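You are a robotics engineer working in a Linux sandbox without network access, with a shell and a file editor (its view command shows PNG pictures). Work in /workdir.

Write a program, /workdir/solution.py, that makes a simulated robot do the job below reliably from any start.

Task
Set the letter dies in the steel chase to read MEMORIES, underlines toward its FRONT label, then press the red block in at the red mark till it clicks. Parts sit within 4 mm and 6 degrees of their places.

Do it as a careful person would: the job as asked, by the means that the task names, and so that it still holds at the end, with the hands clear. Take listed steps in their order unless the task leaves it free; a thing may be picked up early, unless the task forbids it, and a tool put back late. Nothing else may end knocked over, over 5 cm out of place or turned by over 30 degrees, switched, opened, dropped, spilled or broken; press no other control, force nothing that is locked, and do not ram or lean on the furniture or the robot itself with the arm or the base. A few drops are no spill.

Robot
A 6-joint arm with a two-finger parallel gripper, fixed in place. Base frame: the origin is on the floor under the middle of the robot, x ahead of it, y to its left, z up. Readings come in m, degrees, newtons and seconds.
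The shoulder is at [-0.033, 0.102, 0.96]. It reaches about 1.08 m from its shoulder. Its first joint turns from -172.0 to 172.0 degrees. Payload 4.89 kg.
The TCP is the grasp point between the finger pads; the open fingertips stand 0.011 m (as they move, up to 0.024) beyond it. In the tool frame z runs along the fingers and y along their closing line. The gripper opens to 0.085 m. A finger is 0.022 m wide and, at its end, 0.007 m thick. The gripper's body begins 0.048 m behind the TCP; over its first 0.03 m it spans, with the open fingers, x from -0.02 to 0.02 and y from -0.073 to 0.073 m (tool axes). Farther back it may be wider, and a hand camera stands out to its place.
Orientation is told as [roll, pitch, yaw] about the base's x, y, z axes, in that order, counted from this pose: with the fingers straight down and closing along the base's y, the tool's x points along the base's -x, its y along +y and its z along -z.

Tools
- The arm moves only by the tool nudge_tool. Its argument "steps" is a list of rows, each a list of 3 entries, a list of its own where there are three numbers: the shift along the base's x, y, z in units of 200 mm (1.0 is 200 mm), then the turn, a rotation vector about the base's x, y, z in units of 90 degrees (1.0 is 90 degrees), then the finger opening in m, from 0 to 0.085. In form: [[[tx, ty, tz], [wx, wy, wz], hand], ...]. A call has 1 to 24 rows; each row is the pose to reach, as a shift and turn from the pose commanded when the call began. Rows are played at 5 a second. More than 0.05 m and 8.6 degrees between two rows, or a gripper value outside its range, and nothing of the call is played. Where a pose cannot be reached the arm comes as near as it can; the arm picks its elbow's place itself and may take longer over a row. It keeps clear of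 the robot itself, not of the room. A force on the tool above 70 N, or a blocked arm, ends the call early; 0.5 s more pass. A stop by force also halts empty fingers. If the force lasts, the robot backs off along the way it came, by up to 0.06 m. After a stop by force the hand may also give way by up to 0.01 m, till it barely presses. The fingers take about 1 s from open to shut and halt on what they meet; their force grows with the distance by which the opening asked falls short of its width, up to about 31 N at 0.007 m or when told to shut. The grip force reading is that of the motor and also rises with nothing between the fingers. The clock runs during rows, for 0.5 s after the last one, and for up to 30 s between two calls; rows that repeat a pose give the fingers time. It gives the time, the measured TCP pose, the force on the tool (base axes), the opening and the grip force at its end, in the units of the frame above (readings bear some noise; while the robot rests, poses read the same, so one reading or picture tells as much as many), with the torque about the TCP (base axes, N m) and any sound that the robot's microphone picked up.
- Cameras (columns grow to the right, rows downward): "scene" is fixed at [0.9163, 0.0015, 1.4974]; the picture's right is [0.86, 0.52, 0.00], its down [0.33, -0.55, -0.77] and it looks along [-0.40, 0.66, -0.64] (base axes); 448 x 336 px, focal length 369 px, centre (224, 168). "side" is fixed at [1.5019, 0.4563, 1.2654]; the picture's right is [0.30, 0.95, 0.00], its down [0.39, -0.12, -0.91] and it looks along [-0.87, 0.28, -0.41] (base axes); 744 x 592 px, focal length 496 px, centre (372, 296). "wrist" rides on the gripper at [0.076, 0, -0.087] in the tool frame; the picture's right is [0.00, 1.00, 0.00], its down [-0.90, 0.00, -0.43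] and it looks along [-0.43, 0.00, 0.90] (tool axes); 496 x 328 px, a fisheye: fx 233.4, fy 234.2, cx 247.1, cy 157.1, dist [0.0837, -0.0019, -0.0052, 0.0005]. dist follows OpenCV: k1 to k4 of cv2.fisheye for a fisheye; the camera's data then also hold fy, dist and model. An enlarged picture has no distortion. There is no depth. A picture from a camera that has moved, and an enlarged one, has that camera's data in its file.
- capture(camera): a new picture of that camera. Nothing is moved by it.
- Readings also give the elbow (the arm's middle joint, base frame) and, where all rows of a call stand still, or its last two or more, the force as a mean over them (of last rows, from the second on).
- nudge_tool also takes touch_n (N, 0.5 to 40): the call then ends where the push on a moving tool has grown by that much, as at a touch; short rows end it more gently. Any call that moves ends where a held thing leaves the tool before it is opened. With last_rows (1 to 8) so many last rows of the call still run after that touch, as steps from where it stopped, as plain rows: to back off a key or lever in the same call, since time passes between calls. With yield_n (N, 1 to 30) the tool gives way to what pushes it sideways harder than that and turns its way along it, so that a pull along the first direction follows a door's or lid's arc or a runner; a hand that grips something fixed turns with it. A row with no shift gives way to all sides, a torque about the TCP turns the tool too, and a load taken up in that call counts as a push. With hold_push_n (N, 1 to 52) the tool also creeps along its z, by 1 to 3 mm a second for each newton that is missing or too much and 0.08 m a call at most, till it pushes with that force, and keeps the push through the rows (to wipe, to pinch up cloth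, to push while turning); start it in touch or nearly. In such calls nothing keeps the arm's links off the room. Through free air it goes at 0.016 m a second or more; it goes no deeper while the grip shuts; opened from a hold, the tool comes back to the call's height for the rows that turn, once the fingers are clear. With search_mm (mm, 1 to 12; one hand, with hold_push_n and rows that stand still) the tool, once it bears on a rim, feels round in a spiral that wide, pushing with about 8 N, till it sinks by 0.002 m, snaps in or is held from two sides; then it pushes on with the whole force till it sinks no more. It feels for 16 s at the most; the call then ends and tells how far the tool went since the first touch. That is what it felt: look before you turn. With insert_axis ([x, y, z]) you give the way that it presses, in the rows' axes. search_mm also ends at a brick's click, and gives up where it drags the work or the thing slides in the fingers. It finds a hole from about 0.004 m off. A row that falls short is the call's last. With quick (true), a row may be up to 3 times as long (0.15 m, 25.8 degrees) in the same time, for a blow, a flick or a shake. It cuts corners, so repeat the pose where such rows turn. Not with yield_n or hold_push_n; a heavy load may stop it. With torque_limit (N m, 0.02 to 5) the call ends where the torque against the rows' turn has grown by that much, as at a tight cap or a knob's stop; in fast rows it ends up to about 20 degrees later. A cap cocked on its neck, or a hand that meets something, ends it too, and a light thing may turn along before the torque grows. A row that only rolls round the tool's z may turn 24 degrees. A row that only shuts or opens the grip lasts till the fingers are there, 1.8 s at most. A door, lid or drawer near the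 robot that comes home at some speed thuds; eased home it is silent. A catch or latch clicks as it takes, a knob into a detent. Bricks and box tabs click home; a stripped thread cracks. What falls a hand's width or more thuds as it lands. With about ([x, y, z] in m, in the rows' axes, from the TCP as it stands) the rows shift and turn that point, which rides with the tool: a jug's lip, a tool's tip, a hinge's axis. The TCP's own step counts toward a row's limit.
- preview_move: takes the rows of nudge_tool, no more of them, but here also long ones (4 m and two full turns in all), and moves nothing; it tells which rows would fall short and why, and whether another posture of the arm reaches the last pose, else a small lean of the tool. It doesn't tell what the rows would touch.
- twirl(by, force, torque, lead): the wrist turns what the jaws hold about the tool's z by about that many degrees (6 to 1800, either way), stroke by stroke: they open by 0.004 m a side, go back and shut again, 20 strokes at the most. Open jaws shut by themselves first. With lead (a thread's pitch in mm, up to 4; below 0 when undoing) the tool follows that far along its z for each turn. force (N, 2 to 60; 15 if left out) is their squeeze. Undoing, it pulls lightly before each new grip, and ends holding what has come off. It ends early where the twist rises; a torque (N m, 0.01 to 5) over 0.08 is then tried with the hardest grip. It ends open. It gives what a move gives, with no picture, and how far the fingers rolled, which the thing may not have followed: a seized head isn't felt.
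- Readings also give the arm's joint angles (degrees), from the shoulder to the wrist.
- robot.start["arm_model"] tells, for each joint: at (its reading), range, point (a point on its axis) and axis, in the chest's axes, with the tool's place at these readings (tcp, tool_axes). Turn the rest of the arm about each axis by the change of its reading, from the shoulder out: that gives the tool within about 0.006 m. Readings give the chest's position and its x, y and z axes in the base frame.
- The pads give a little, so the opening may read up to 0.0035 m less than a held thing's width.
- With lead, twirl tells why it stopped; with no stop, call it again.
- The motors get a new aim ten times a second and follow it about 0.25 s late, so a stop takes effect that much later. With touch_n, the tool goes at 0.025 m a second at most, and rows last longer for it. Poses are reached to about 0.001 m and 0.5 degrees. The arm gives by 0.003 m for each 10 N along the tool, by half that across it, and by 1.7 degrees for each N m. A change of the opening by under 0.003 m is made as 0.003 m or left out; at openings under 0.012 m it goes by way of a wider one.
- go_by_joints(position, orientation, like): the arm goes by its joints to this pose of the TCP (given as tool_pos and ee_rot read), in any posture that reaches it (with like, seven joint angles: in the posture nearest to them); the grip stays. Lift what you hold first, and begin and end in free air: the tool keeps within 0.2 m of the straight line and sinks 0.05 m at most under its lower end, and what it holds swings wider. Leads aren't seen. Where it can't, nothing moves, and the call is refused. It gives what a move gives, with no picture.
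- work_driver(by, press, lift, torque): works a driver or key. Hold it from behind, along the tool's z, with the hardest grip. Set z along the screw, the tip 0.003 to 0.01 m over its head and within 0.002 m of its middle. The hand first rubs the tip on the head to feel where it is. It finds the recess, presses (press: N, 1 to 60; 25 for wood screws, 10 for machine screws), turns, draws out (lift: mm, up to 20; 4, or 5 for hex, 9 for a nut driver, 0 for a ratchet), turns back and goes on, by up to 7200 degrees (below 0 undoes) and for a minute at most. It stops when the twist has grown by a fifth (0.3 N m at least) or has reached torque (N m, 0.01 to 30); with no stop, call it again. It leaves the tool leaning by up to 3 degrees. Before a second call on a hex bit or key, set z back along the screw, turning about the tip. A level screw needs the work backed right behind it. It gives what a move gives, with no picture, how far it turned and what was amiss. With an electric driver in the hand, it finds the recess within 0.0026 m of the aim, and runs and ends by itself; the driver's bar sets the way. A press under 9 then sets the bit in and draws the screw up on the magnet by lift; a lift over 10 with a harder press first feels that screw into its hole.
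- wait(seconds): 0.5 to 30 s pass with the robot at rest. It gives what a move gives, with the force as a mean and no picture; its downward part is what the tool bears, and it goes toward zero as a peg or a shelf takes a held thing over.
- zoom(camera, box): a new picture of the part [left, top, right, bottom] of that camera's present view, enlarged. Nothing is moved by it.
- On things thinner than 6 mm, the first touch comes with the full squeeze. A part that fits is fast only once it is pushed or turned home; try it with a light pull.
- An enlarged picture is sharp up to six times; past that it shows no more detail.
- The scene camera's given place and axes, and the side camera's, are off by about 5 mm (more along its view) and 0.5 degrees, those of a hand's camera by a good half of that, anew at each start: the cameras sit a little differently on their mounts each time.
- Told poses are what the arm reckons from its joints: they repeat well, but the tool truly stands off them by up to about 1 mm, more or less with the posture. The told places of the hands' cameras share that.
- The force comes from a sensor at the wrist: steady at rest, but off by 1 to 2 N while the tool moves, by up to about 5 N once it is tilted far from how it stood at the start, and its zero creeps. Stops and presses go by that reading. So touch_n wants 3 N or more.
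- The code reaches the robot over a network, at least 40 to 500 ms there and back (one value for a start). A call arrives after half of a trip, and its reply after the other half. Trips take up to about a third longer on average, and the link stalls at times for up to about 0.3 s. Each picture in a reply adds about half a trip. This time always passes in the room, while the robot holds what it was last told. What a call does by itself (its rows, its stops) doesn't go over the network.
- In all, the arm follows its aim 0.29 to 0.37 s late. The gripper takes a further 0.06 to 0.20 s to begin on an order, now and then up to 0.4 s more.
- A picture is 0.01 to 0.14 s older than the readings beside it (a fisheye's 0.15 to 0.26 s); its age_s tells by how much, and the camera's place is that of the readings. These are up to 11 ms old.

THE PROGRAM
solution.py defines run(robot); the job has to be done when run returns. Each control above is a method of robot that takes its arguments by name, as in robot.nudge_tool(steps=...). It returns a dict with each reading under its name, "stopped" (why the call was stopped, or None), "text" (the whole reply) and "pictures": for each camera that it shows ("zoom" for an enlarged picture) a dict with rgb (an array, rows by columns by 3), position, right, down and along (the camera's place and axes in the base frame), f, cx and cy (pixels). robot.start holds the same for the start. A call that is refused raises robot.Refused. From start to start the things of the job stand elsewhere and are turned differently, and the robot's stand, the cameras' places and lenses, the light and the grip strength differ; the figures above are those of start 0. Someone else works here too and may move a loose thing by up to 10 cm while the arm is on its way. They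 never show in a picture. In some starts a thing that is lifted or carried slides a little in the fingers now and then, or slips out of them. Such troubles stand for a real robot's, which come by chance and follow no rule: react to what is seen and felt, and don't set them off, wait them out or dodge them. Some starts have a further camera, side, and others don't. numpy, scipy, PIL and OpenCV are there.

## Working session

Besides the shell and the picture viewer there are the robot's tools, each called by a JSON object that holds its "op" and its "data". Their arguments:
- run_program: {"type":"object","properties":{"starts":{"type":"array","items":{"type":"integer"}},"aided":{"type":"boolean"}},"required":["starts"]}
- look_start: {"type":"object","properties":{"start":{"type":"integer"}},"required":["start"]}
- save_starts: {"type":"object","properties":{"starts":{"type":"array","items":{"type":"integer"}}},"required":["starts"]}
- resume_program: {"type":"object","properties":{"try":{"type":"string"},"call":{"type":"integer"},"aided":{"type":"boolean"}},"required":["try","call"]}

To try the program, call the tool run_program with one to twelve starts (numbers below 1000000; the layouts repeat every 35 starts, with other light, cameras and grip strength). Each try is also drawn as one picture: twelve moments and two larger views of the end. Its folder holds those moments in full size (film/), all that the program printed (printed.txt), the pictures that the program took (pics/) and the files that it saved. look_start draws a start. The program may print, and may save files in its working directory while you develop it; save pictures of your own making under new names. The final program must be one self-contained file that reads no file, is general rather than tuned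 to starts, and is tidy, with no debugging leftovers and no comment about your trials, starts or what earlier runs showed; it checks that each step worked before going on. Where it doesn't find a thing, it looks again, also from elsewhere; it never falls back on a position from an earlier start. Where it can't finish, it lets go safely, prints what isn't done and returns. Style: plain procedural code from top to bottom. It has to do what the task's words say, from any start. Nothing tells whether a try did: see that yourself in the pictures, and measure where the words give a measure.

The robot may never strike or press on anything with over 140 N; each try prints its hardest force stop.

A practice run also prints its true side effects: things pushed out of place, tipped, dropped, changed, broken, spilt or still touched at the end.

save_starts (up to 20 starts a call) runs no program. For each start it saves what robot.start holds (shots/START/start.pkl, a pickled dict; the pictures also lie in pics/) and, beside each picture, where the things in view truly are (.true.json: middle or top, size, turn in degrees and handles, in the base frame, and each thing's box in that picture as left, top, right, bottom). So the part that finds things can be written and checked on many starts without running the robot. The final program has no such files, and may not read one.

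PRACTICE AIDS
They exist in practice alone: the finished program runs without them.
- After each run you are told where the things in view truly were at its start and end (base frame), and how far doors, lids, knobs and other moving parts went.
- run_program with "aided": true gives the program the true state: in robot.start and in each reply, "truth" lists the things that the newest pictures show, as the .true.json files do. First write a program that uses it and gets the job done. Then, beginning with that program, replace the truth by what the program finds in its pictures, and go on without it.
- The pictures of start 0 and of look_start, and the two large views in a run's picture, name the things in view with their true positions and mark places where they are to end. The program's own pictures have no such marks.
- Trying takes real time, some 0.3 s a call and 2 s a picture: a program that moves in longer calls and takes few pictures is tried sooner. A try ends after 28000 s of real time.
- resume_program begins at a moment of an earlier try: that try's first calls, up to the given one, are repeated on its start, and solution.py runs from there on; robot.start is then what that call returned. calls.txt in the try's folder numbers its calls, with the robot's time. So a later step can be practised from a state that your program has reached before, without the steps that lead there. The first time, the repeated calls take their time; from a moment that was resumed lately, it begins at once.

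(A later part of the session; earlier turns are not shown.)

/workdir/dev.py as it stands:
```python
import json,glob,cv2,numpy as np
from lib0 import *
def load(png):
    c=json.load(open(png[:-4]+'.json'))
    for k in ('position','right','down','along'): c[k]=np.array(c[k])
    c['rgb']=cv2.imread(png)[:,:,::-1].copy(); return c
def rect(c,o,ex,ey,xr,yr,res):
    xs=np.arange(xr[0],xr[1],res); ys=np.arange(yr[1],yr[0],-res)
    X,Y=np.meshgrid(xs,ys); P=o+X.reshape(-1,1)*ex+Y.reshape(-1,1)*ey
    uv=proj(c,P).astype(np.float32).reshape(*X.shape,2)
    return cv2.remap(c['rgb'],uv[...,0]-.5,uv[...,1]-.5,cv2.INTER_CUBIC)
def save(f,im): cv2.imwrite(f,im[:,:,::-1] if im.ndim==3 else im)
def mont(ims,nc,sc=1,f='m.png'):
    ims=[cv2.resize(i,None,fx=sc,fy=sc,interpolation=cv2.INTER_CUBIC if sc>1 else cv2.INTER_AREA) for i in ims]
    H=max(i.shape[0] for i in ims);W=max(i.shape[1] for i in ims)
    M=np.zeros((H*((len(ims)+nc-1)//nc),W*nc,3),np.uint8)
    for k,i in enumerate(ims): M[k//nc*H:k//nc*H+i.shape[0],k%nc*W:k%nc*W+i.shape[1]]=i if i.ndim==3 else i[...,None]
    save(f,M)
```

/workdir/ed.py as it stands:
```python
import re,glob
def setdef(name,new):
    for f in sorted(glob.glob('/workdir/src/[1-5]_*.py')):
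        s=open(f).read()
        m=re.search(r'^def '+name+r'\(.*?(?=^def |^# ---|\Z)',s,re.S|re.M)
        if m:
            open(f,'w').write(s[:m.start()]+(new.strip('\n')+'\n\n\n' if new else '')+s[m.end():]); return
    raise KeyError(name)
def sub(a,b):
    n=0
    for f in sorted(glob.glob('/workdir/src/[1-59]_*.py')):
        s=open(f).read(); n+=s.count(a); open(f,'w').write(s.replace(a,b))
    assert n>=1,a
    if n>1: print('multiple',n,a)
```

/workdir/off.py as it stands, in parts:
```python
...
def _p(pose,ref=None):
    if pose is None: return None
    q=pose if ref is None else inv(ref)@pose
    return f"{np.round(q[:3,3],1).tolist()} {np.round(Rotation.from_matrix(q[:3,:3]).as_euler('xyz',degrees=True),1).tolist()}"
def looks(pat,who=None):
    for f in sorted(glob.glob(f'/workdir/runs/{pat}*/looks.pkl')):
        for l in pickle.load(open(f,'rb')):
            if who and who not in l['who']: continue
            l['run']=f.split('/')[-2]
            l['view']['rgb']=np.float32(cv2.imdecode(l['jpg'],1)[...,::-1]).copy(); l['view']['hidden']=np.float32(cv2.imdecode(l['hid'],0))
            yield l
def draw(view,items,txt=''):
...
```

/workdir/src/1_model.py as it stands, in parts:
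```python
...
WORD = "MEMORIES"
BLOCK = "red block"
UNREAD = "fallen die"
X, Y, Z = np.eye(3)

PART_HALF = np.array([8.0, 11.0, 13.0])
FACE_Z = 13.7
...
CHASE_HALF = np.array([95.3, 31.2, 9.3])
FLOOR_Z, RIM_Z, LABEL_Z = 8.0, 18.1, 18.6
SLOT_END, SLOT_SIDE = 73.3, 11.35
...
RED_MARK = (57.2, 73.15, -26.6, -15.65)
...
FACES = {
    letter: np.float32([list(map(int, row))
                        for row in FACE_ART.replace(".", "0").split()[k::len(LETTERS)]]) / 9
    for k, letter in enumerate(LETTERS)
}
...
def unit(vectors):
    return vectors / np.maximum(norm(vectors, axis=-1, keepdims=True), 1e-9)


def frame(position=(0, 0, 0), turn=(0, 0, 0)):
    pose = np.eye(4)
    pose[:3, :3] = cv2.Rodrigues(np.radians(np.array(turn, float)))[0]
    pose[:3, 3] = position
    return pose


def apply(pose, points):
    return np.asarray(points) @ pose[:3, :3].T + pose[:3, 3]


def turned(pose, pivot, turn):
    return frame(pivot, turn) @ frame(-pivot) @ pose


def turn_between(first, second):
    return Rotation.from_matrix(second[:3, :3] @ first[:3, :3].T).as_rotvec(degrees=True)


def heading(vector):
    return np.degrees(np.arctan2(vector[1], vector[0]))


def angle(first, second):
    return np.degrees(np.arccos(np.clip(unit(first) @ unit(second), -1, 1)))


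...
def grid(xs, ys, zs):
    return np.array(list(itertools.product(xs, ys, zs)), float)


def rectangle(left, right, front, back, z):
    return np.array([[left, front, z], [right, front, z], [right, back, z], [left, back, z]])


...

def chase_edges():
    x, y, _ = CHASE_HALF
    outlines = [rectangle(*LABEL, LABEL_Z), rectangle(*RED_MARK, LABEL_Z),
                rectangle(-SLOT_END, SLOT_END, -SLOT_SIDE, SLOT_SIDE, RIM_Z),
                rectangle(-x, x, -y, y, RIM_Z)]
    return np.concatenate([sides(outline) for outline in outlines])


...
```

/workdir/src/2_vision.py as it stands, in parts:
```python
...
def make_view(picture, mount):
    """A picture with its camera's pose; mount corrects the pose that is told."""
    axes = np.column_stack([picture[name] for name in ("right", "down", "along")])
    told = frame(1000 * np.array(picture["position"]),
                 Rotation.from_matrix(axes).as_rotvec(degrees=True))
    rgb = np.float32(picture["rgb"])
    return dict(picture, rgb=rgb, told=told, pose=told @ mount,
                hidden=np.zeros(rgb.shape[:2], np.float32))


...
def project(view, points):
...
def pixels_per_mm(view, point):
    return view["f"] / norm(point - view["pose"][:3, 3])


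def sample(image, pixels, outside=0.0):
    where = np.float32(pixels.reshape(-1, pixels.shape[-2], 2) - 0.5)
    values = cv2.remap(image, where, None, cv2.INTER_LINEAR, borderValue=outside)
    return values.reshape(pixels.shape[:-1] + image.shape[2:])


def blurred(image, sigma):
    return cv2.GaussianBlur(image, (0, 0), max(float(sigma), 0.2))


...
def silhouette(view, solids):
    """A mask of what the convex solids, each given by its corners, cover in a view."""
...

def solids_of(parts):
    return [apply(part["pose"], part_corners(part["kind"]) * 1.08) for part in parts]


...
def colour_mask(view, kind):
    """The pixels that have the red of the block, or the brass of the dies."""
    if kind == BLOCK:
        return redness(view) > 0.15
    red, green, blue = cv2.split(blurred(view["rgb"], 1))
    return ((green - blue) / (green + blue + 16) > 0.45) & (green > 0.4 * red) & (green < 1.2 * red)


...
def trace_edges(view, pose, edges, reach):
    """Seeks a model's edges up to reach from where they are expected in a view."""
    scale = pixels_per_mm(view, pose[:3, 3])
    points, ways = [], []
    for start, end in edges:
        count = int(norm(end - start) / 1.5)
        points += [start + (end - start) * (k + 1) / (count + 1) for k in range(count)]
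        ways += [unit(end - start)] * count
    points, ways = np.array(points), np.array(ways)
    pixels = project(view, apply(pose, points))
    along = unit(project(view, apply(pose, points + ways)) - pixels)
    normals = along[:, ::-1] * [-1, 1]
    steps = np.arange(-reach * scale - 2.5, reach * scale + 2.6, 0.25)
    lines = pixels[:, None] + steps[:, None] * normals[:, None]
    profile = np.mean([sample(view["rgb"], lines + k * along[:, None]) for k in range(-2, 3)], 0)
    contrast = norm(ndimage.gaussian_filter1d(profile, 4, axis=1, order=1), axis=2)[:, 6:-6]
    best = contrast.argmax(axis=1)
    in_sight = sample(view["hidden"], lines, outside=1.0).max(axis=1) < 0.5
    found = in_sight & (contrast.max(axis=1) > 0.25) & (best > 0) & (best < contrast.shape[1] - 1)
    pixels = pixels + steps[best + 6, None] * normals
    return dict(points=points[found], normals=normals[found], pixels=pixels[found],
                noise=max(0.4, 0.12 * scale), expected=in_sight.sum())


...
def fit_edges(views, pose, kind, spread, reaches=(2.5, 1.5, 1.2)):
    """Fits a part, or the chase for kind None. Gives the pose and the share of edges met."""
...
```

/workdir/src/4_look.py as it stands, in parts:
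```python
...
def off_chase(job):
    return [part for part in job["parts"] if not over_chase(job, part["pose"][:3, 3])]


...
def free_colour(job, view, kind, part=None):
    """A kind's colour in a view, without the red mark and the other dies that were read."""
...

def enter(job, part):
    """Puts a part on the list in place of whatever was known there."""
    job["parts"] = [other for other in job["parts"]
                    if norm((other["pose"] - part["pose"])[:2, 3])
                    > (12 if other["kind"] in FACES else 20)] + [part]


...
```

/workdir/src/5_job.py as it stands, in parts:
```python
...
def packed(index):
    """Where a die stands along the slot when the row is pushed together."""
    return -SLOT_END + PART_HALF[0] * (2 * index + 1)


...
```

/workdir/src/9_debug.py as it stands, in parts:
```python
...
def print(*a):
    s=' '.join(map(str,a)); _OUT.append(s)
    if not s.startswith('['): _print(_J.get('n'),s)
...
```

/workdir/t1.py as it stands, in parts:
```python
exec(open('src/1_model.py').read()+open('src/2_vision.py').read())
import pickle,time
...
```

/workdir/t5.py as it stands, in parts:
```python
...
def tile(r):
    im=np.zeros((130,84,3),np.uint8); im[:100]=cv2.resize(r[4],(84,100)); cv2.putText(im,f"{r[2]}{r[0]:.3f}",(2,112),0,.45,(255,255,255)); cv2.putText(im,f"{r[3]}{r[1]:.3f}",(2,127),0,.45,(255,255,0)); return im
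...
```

```bash
cd /workdir
cat > new1.py <<'E'
def chase_boxes():
    x, y, _ = CHASE_HALF
    walls = np.array([[[-x, SLOT_SIDE, 0], [x, y, RIM_Z]], [[SLOT_END, -y, 0], [x, y, RIM_Z]]])
    return np.concatenate([walls, walls * [-1, -1, 1], [[[-x, -y, 0], [x, y, FLOOR_Z]]]])

def depth_of(view, pose, box):
    rows, columns = np.indices(view["hidden"].shape, np.float32) + 0.5
    rays = unit(np.dstack([columns - view["cx"], rows - view["cy"], 0 * rows + view["f"]]))
    eye = inv(pose) @ view["pose"]
    a, b = (box[:, None, None] - eye[:3, 3]) / (rays @ eye[:3, :3].T + 1e-9)
    near, far = np.minimum(a, b).max(axis=2), np.maximum(a, b).min(axis=2)
    return np.where(near < far, near, 1e4)

def evidence(job, view, kind):
    dies = np.min([np.full(view["hidden"].shape, 1e4)]+[depth_of(view, die["pose"], np.array([-PART_HALF, PART_HALF])) for die in job["parts"] if die["kind"] in FACES], axis=0)
    depth = np.min([dies]+[depth_of(view, job["chase"], box) for box in chase_boxes()], axis=0)
    masked, colour = free_colour(job, view, kind)
    telling = (masked["hidden"] == 0) & (colour | (view["rgb"][..., 0] < 240))
    side = blurred(np.float32(telling * (2.0 * colour - 1)), pixels_per_mm(view, job["chase"][:3, 3]))
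    head = side if kind == BLOCK else -0.5*np.maximum(side, 0)
    return dict(view, depth=np.float32(depth), gains=np.dstack([side, head]))

def colour_gain(views, poses):
    cells = np.linspace(-0.8, 0.8, 5)
    cube = np.concatenate([np.roll(grid([-1, 1], cells, cells), axis, axis=1) for axis in range(3)])
    turns = poses[:, :3, :3].transpose(0, 2, 1)
    points = cube * PART_HALF @ turns + poses[:, None, :3, 3]
    facets = np.trunc(cube) * PART_HALF.prod() / PART_HALF * 0.16 @ turns
    total = 0
    for view in views:
        sight, pixels = view["pose"][:3, 3] - points, project(view, points)
        areas = np.maximum((facets * unit(sight)).sum(axis=2), 0)
        seen = norm(sight, axis=2) < sample(view["depth"], pixels) + 1
        gains = sample(view["gains"], pixels)
        total += (areas * seen * np.where(cube[:, 2] == 1, gains[..., 1], gains[..., 0])).sum(axis=1)
    return total / len(views)

def frames(positions, turns):
    poses = np.tile(np.eye(4), (len(positions), 1, 1))
    poses[:, :3, :3], poses[:, :3, 3] = Rotation.from_rotvec(turns, degrees=True).as_matrix(), positions
    return poses

def search_solid(views, middle, half):
    chance = np.random.default_rng(0)
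    poses = middle @ frames(chance.uniform(-1, 1, (4000, 3)) * half, chance.uniform(-150, 150, (4000, 3)))
    gains = colour_gain(views, poses)
    for count, step in ((300, 4), (150, 2.5), (60, 1.5), (30, 0.8), (12, 0.5)):
        best = np.argsort(-gains)[:count]
        poses, gains = poses[best], gains[best]
        for _ in range(20):
            tried = poses @ frames(chance.normal(0, step, (count, 3))*.7, chance.normal(0, 4 * step, (count, 3)))
            values = colour_gain(views, tried)
            poses[values > gains], gains = tried[values > gains], np.maximum(values, gains)
    return poses, gains
E
cat > t7.py <<'E'
exec(open('off.py').read()); exec(open('new1.py').read())
C={}
for l in looks('011'):
    if l['case'] : C.setdefault((l['run'],tuple(l['case']['centre'])),[]).append(l)
NROW={'011_start0':2,'011_start1':2,'011_start13':4,'011_start2':3,'011_start5':3}
ims=[]
for k,ls in C.items():
    c=ls[0]['case']; job=ls[0]['job']; ch=job['chase']; m=1000*np.array(c['centre'])+Z*(ch[2,3]-760)
    if abs(c['centre'][2]-.781)<1e-4: continue
    kind=BLOCK if 'block' in c['name'] else UNREAD
    job['parts']=off_chase(job)+[dict(kind=WORD[i],pose=ch@frame([packed(i),0,21])) for i in range(NROW[k[0]])]
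    t=time.time(); views=[evidence(job,l['view'],kind) for l in ls]; t1=time.time()
    poses,g=search_solid(views,frame(m+[6,-6,0]),[15,15,20]); t2=time.time()
    print(k[0],kind,c['yaw'],c['tilt'],f'{t1-t:.1f} {t2-t1:.1f}')
    for i in np.argsort(-g)[:12:3]: print('   ',round(g[i]),np.round(poses[i][:3,3]-m,1),round(heading(poses[i][:3,0])),round(angle(poses[i][:3,2],Z)))
    ims+=[draw(v,[(kind,poses[g.argmax()],(0,255,0))],k[0]) for v in views]
mont(ims,5,.5,'m.jpg')
E
python3 t7.py
```

```text
011_start0 fallen die 150.0 90 1.7 1.3
    478 [ 0.5 -0.6 -0.8] -125 94
    477 [ 0.4  0.  -0.6] 79 98
    476 [ 0.3 -0.3 -0.4] -105 93
    473 [ 0.5 -0.5 -0.9] -158 92
011_start1 fallen die 49.0 43 1.7 1.2
    284 [-0.2  0.1 -0.3] -129 48
    265 [-1.2  0.  -0.2] 17 54
    248 [-6.5  0.3 -4.5] -147 70
    243 [-5.6 -1.9 -2.9] 51 111
011_start1 fallen die -96.0 0 1.6 1.2
    248 [ 18.5 -31.2 -24. ] -139 97
    239 [ 17.1 -29.7 -25. ] 39 80
    232 [ 18.9 -32.  -22.6] 40 149
    225 [ 25.2 -30.8 -25.8] 10 50
011_start13 fallen die -117.0 54 1.6 1.1
    431 [ 0.1  0.4 -1.5] -115 60
    429 [ 0.2  0.2 -1.7] -122 61
    427 [ 0.5  0.5 -0.6] -115 57
    419 [ 0.6 -0.3 -3.9] 62 62
011_start2 fallen die 107.0 0 1.5 1.1
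    113 [ 0.1 -0.4  1.2] -75 2
    111 [0.3 0.  0.7] 104 3
    109 [ 0.1 -0.4  1.8] 103 3
    105 [1.2 0.2 0.8] -76 4
011_start5 fallen die -42.0 0 1.4 1.2
    176 [ 0.  -1.1  0.6] -43 0
    172 [-0.1 -0.9  0.4] -44 3
    168 [-0.4 -0.6  1.4] -35 3
    167 [-0.2 -0.5  0.1] 143 1
011_start5 fallen die 52.0 90 1.5 1.2
    323 [-0.3 -1.  -0.9] 53 94
    319 [ 0.  -1.4  0. ] -127 99
    315 [-0.8 -0.4 -2.2] -126 91
    307 [-0.6 -0.4 -3.8] -128 91
011_start5 red block 110.0 90 1.4 1.0
    458 [ 0.6 -2.  -0.5] -136 92
    457 [ 0.6 -1.8  0.1] 65 90
    456 [ 0.3 -2.3  0.1] 167 93
    454 [ 0.6 -1.6 -0.3] -40 101
```

View /workdir/m.jpg

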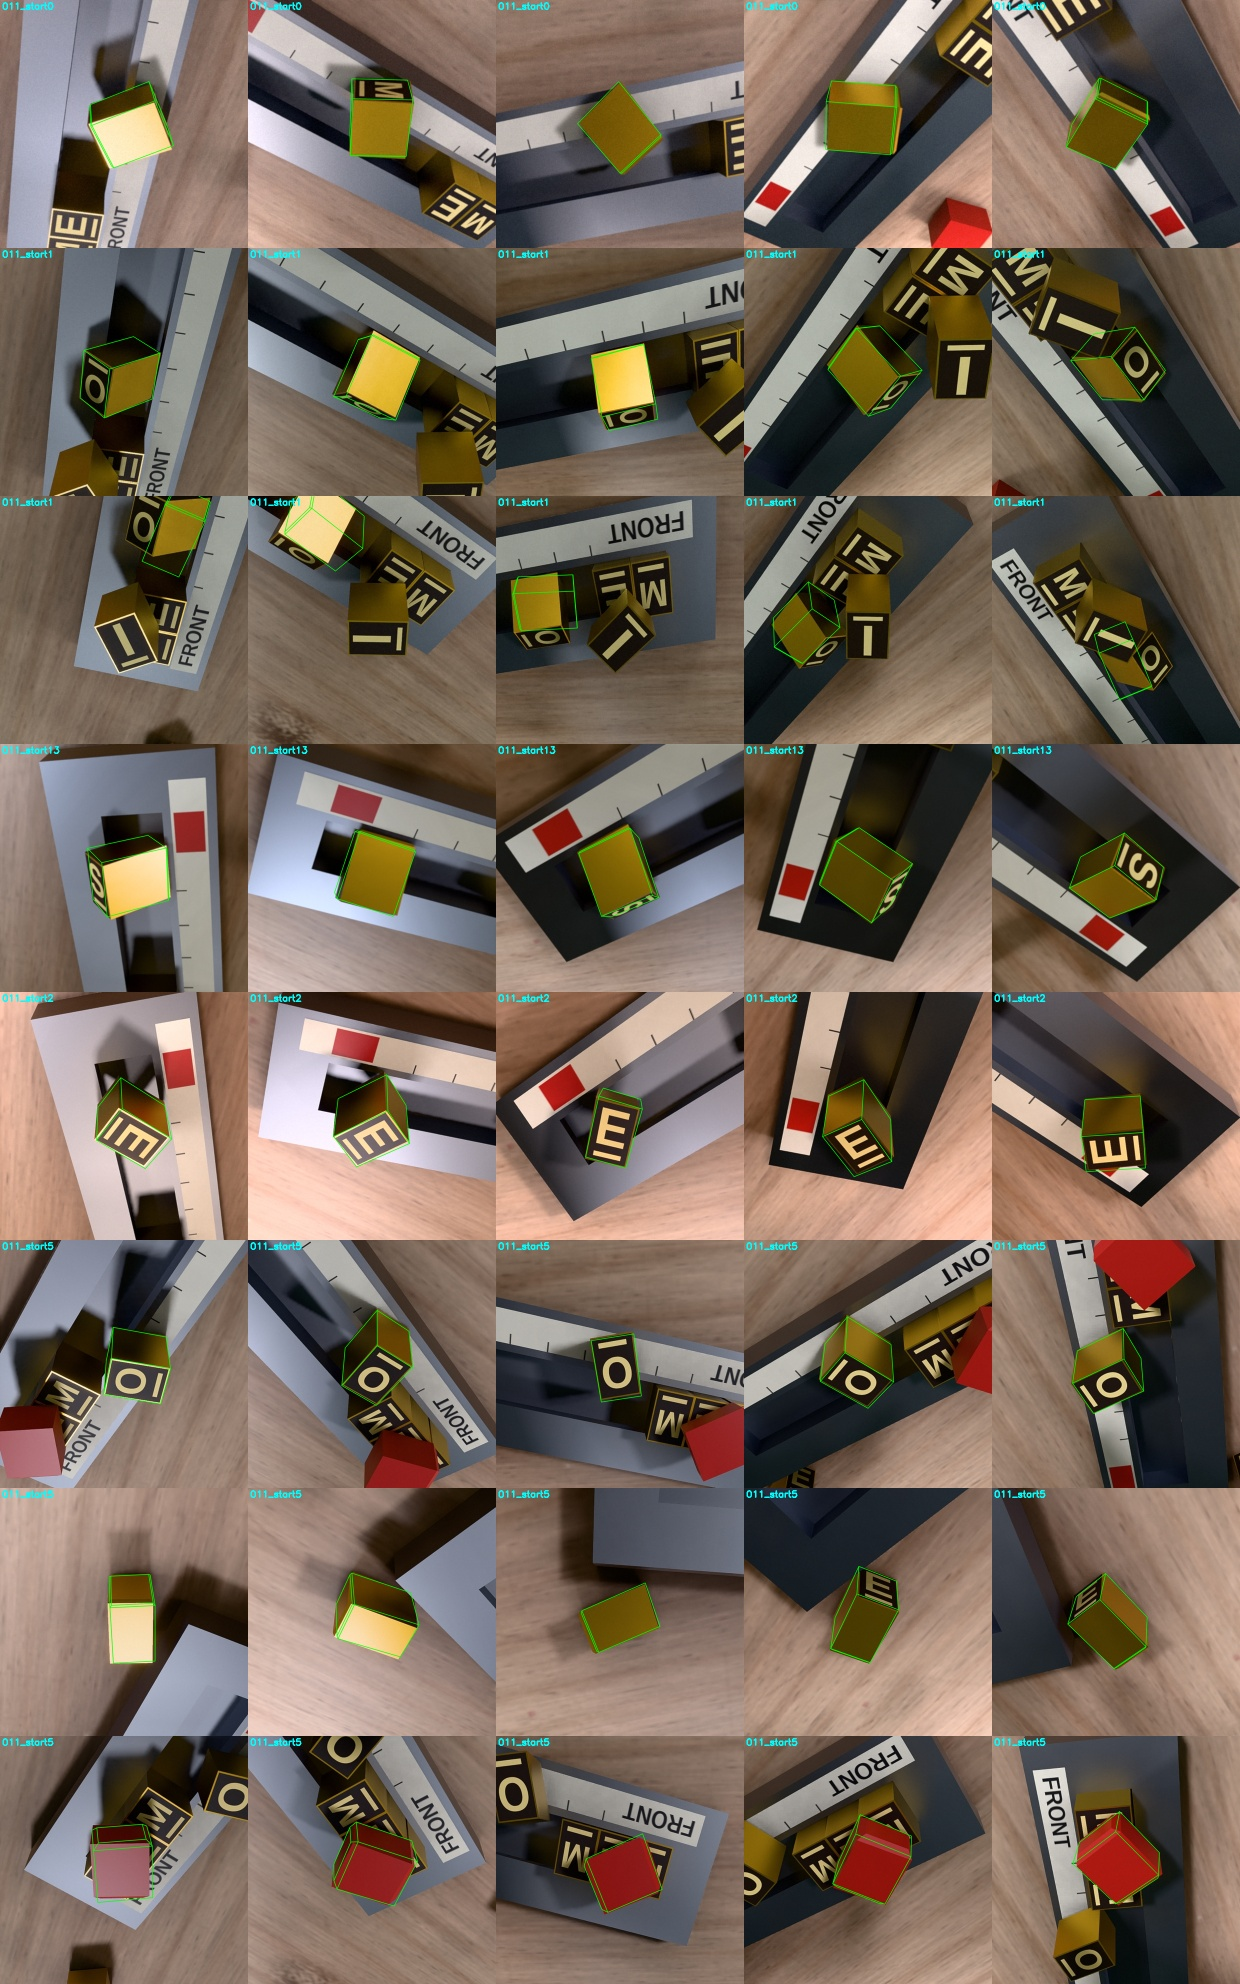

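```bash
cd /workdir && cat > t8.py <<'E'
exec(open('off.py').read()); exec(open('new1.py').read())
R={}
for l in looks('011'):
    if 'check_row' in l['who']: R.setdefault(l['run'],[]).append(l)
NROW={'011_start0':2,'011_start1':2,'011_start13':4,'011_start2':3,'011_start5':3}
ims=[]
for k,ls in R.items():
    ls=ls[-3:]; job=ls[0]['job']; ch=job['chase']
    job['parts']=[dict(kind=WORD[i],pose=ch@frame([packed(i),0,21])) for i in range(NROW[k])]
    T=[apply(inv(ch),1000*np.array(t['centre'])+Z*(ch[2,3]-760)) for t in ls[-1]['truth'] if t['name'] in('letter die','locking block')]
    print(k); F=[]
    for kind in (BLOCK,UNREAD):
      for it in range(4):
        views=[evidence(job,l['view'],kind) for l in ls]
        poses,g=search_solid(views,ch@frame(33*Z),[95,31,17]); p=poses[g.argmax()]; q=apply(inv(ch),p[:3,3])
        print('  ',kind,round(g.max()),_p(p,ch),round(min(norm(q-t) for t in T),1))
        if g.max()<45: break
        job['parts'].append(dict(kind='M',pose=p)); F.append((kind,p,(0,255,0)))
        if kind==BLOCK: break
    ims+=[draw(v,F,k) for v in views]
mont(ims,3,.7,'m.jpg')
E
python3 t8.py
```

```text
011_start0
   red block 184 [36.9, 60.8, 26.6] [4.8, 8.4, -88.7] 24.1
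   fallen die 504 [0.4, -13.6, 24.1] [-142.6, -77.7, -93.6] 3.3
   fallen die 19 [-49.3, -0.3, 5.0] [96.2, 53.9, 162.0] 16.0
011_start1
   red block 0 [-61.0, 1.6, 10.3] [31.6, 2.2, 144.1] 11.7
   fallen die 328 [-18.9, -0.9, 11.9] [-99.3, 45.6, 117.4] 13.7
   fallen die 70 [-48.4, 6.0, 40.7] [-40.7, -9.1, 15.8] 9.3
   fallen die 46 [-13.4, 0.5, 22.8] [10.5, 61.8, 105.1] 3.7
   fallen die 15 [-50.7, 6.2, 37.6] [-52.9, 76.0, -73.1] 11.7
011_start13
   red block 0 [-53.1, 2.6, 11.4] [-10.6, 39.8, 83.8] 11.0
   fallen die 610 [53.4, 3.0, 14.7] [-78.2, -34.1, -104.6] 8.8
   fallen die 10 [-21.5, 3.0, 16.1] [3.3, -35.9, -41.2] 7.8
011_start2
   red block 0 [-42.0, 1.1, 20.1] [-60.9, 87.4, 117.2] 7.9
   fallen die 15 [-34.9, 3.1, 12.2] [-75.1, -6.9, -49.8] 9.3
011_start5
   red block 660 [-55.6, 4.4, 41.1] [-160.0, 81.7, -122.0] 2.0
   fallen die 133 [76.3, 42.7, 43.0] [14.7, 7.2, -134.3] 33.7
   fallen die 2 [-39.1, 0.3, 22.3] [127.0, -32.4, 104.5] 5.0
```

View /workdir/m.jpg

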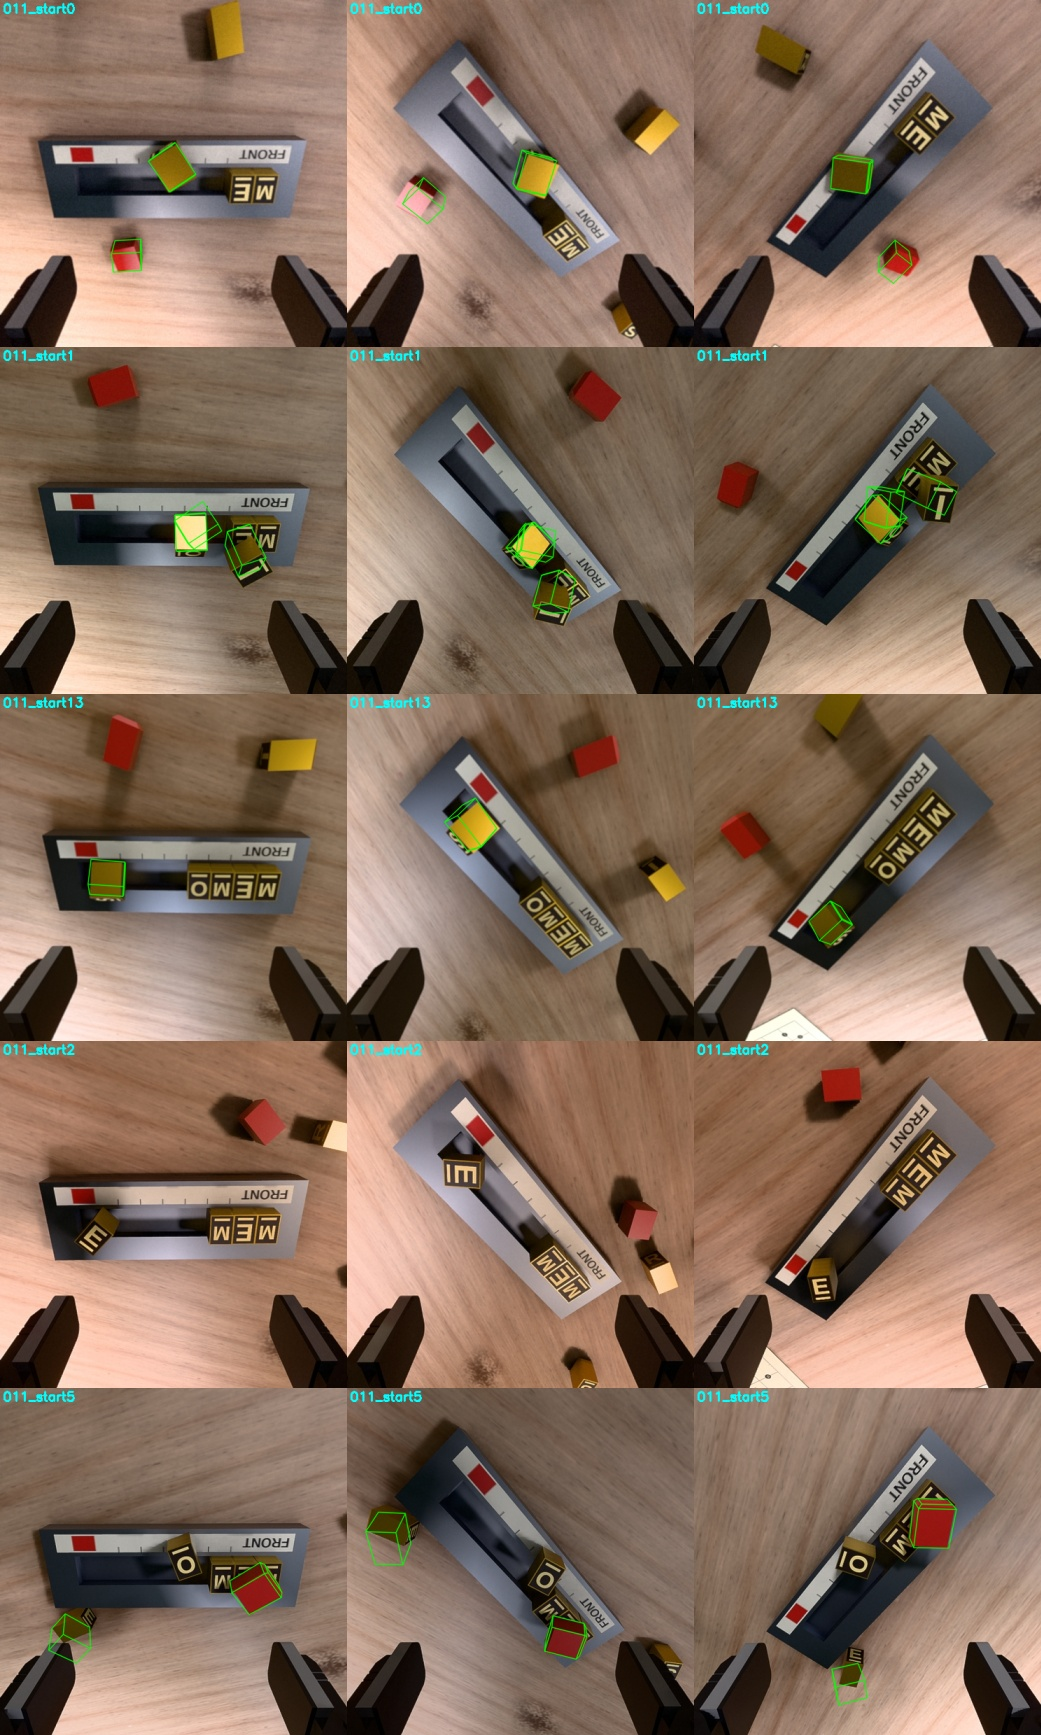

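```bash
cd /workdir && cp -r src src_010 && cat > e1.py <<'E'
from ed import *
sub('''def chase_edges():''','''def box_depth(view, pose, box):
    """How far each pixel's ray goes until it meets a box, which is given by two corners."""
    rows, columns = np.indices(view["depth"].shape) + 0.5
    rays = unit(np.dstack([columns - view["cx"], rows - view["cy"], 0 * rows + view["f"]]))
    eye = inv(pose) @ view["pose"]
    crossings = (box[:, None, None] - eye[:3, 3]) / (rays @ eye[:3, :3].T + 1e-9)
    enters, leaves = crossings.min(axis=0).max(axis=2), crossings.max(axis=0).min(axis=2)
    return np.float32(np.where(enters < leaves, enters, FAR))


def chase_boxes():
    x, y, _ = CHASE_HALF
    walls = np.array([[[-x, SLOT_SIDE, 0], [x, y, RIM_Z]], [[SLOT_END, -y, 0], [x, y, RIM_Z]]])
    return np.concatenate([walls, walls * [-1, -1, 1], [[[-x, -y, 0], [x, y, FLOOR_Z]]]])


def chase_edges():''')
s=open('src/1_model.py').read(); import re
m=re.search(r'^def box_depth.*?(?=^def )',s,re.S|re.M); open('src/1_model.py','w').write(s.replace(m.group(0),''))
sub('def solids_of(parts):',m.group(0)+'def solids_of(parts):')
sub('X, Y, Z = np.eye(3)\n','X, Y, Z = np.eye(3)\nFAR = 10000.0\n')
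sub('''                hidden=np.zeros(rgb.shape[:2], np.float32))''','''                hidden=0 * rgb[..., 0], depth=0 * rgb[..., 0] + FAR)''')
sub('''    found = in_sight & (contrast''','''    in_sight &= in_front(view, apply(pose, points))
    found = in_sight & (contrast''')
sub('def blurred(image, sigma):','''def in_front(view, points):
    """Which points lie before all that is known to stand in a view."""
    depth = sample(view["depth"], project(view, points))
    return norm(points - view["pose"][:3, 3], axis=-1) < depth + 1


def blurred(image, sigma):''')
sub('def apply(pose, points):','''def frames(positions, turns):
    poses = np.tile(np.eye(4), (len(positions), 1, 1))
    poses[:, :3, :3] = Rotation.from_rotvec(turns, degrees=True).as_matrix()
    poses[:, :3, 3] = positions
    return poses


def apply(pose, points):''')
setdef('overlap','''
def colour_gain(views, kind, poses):
    """For each pose, the area where a part would cover its own colour less that where it wouldn't."""
    cells = np.linspace(-0.8, 0.8, 5)
    cube = np.concatenate([np.roll(grid([-1, 1], cells, cells), axis, axis=1) for axis in range(3)])
    printed = (cube[:, 2] == 1) & (kind != BLOCK)
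    turns = poses[:, :3, :3].transpose(0, 2, 1)
    points = cube * PART_HALF @ turns + poses[:, None, :3, 3]
    facets = 0.16 * PART_HALF.prod() / PART_HALF * np.trunc(cube) @ turns
    gains = []
    for view in views:
        areas = np.maximum((facets * unit(view["pose"][:3, 3] - points)).sum(axis=2), 0)
        votes = sample(view["votes"], project(view, points))
        votes = np.where(printed, -0.5 * np.maximum(votes, 0), votes)
        gains.append((areas * votes * in_front(view, points)).sum(axis=1))
    return np.mean(gains, axis=0)
''')
setdef('climb','''
def search_solid(views, kind, chase, middle, half):
    """The poses, best first, that explain most of a kind's colour in a box of the chase's frame."""
    def rated(poses):
        places = np.clip(poses[:, :3, 3], middle - half, middle + half)
        on_top = (np.abs(places[:, :2]) < CHASE_HALF[:2]).all(axis=1)
        places[:, 2] = np.where(on_top, np.clip(places[:, 2], 15, 49), np.clip(places[:, 2], 7, 19))
        poses[:, :3, 3] = places
        return poses, colour_gain(views, kind, chase @ poses)

    chance = np.random.default_rng(0)
    scatter = chance.uniform(-1, 1, (2, 5000, 3))
    poses, gains = rated(frames(middle + half * scatter[0], 150 * scatter[1]))
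    for count, step in ((300, 3), (150, 2), (60, 1), (30, 0.6), (10, 0.3)):
        best = np.argsort(-gains)[:count]
        poses, gains = poses[best], gains[best]
        for _ in range(25):
            scatter = chance.normal(0, step, (2, count, 3))
            tried, values = rated(poses @ frames(scatter[0], 6 * scatter[1]))
            poses[values > gains], gains = tried[values > gains], np.maximum(values, gains)
    return chase @ poses[np.argsort(-gains)], gains.max()


def laid_flat(pose, table_z):
    """The pose of a part that rests on the table with the face that is nearest to it."""
    up = pose[:3, np.abs(pose[2, :3]).argmax()]
    up = up * np.sign(up[2])
    pose = turned(pose, pose[:3, 3], angle(up, Z) * unit(np.cross(up, Z)))
    pose[2, 3] = table_z + PART_HALF @ np.abs(pose[2, :3])
    return pose
''')
setdef('fit_solid','''
def fit_solid(views, kind, poses, table_z):
    """Refines rough poses of a part by its edges, each with either end as its head."""
    fits = []
    for pose in (*poses, *(poses @ frame(turn=180 * X))):
        flat, spread = laid_flat(pose, table_z), np.array([2, 2, 2, 6, 6, 6])
        if norm(turn_between(pose, flat)) < 15 and abs((pose - flat)[2, 3]) < 5:
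            up = np.abs(flat[2, :3]).round()
            pose, spread = flat, spread * np.append(1 - up, up)
        pose, met = fit_edges(views, pose, kind, spread, (2, 1.2, 0.8))
        fits.append((colour_gain(views, kind, pose[None])[0] + 300 * met, pose, met))
    return sorted(fits, key=lambda fit: -fit[0])
''')
sub('def enter(job, part):','''def with_votes(job, view, kind):
    """A view with the depth of what is known, and each pixel's vote for or against a kind."""
    boxes = [(job["chase"], box) for box in chase_boxes()]
    boxes += [(die["pose"], np.array([-PART_HALF, PART_HALF])) for die in job["parts"]
              if die["kind"] in FACES]
    masked, colour = free_colour(job, view, kind)
    glaring = (view["rgb"][..., 0] > 240) & ~colour
    votes = np.float32((2.0 * colour - 1) * ((masked["hidden"] == 0) & ~glaring))
    return dict(view, depth=np.min([box_depth(view, *box) for box in boxes], axis=0),
                votes=blurred(votes, pixels_per_mm(view, job["chase"][:3, 3])))


def enter(job, part):''')
setdef('free_colour','''
def free_colour(job, view, kind):
    """A kind's colour in a view, without the red mark and the dies that were read."""
    if kind == BLOCK:
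        known = [apply(job["chase"], rectangle(*np.add(RED_MARK, [-1, 1, -1, 1]), LABEL_Z))]
    else:
        known = solids_of([die for die in job["parts"] if die["kind"] in FACES])
    view = dict(view, hidden=view["hidden"] + silhouette(view, known))
    return view, colour_mask(view, kind) & (view["hidden"] == 0)
''')
E
python3 e1.py && cat > t7.py <<'E'
exec(open('off.py').read())
C={}
for l in looks('011'):
    if l['case'] and abs(l['case']['centre'][2]-.781)>1e-4: C.setdefault((l['run'],tuple(l['case']['centre'])),[]).append(l)
for pat in('009','010','011'):
  for l in looks(pat,'inspect_solid'):
    if l.get('target') is not None: C.setdefault((l['run'],tuple(l['target'])),[]).append(l)
NROW={'011_start0':2,'011_start1':2,'011_start13':4,'011_start2':3,'011_start5':3}
ims=[];prev=None
for k,ls in C.items():
    c=ls[0].get('case'); job=ls[0]['job']; ch=job['chase']
    if c:
        m=1000*np.array(c['centre'])+Z*(ch[2,3]-760); kind=BLOCK if 'block' in c['name'] else UNREAD
        job['parts']=off_chase(job)+[dict(kind=WORD[i],pose=ch@frame([packed(i),0,21])) for i in range(NROW[k[0]])]
        if c['yaw']==-96: job['parts'].append(dict(kind='O',pose=prev))
    else:
        m=np.array(k[1]); kind=BLOCK if colour_mask(ls[0]['view'],BLOCK)[150:350,150:350].sum()+colour_mask(ls[-1]['view'],BLOCK)[150:350,150:350].sum()>6000 else UNREAD
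    t=time.time(); views=[with_votes(job,l['view'],kind) for l in ls]; t1=time.time()
    poses,g=search_solid(views,kind,ch,apply(inv(ch),m+[6,-6,0]),np.array([22,22,30])); t2=time.time()
    F=fit_solid(views,kind,poses,ch[2,3]); p=prev=F[0][1]
    riv=[f for f in F if angle(f[1][:3,2],p[:3,2])>30][0]
    print(len(ims)//2,k[0],kind,c and (c['yaw'],c['tilt']),f'{t1-t:.1f} {t2-t1:.1f} {time.time()-t2:.1f}',round(g),round(F[0][0]),round(F[0][2],2),np.round(p[:3,3]-m,1),round(heading(p[:3,0])),round(angle(p[:3,2],Z)),'riv',round(riv[0]),round(riv[2],2),round(angle(riv[1][:3,2],p[:3,2])))
    ims+=[draw(v,[(kind,p,(0,255,0))],str(len(ims)//2))[98:398,98:398] for v in (views[0],views[-1])]
mont(ims,8,.6,'m.jpg')
E
python3 t7.py
```

```text
Traceback (most recent call last):
  File "/workdir/t7.py", line 18, in <module>
    t=time.time(); views=[with_votes(job,l['view'],kind) for l in ls]; t1=time.time()
                          ~~~~~~~~~~^^^^^^^^^^^^^^^^^^^^
  File "<string>", line 824, in with_votes
  File "<string>", line 264, in box_depth
KeyError: 'depth'
```

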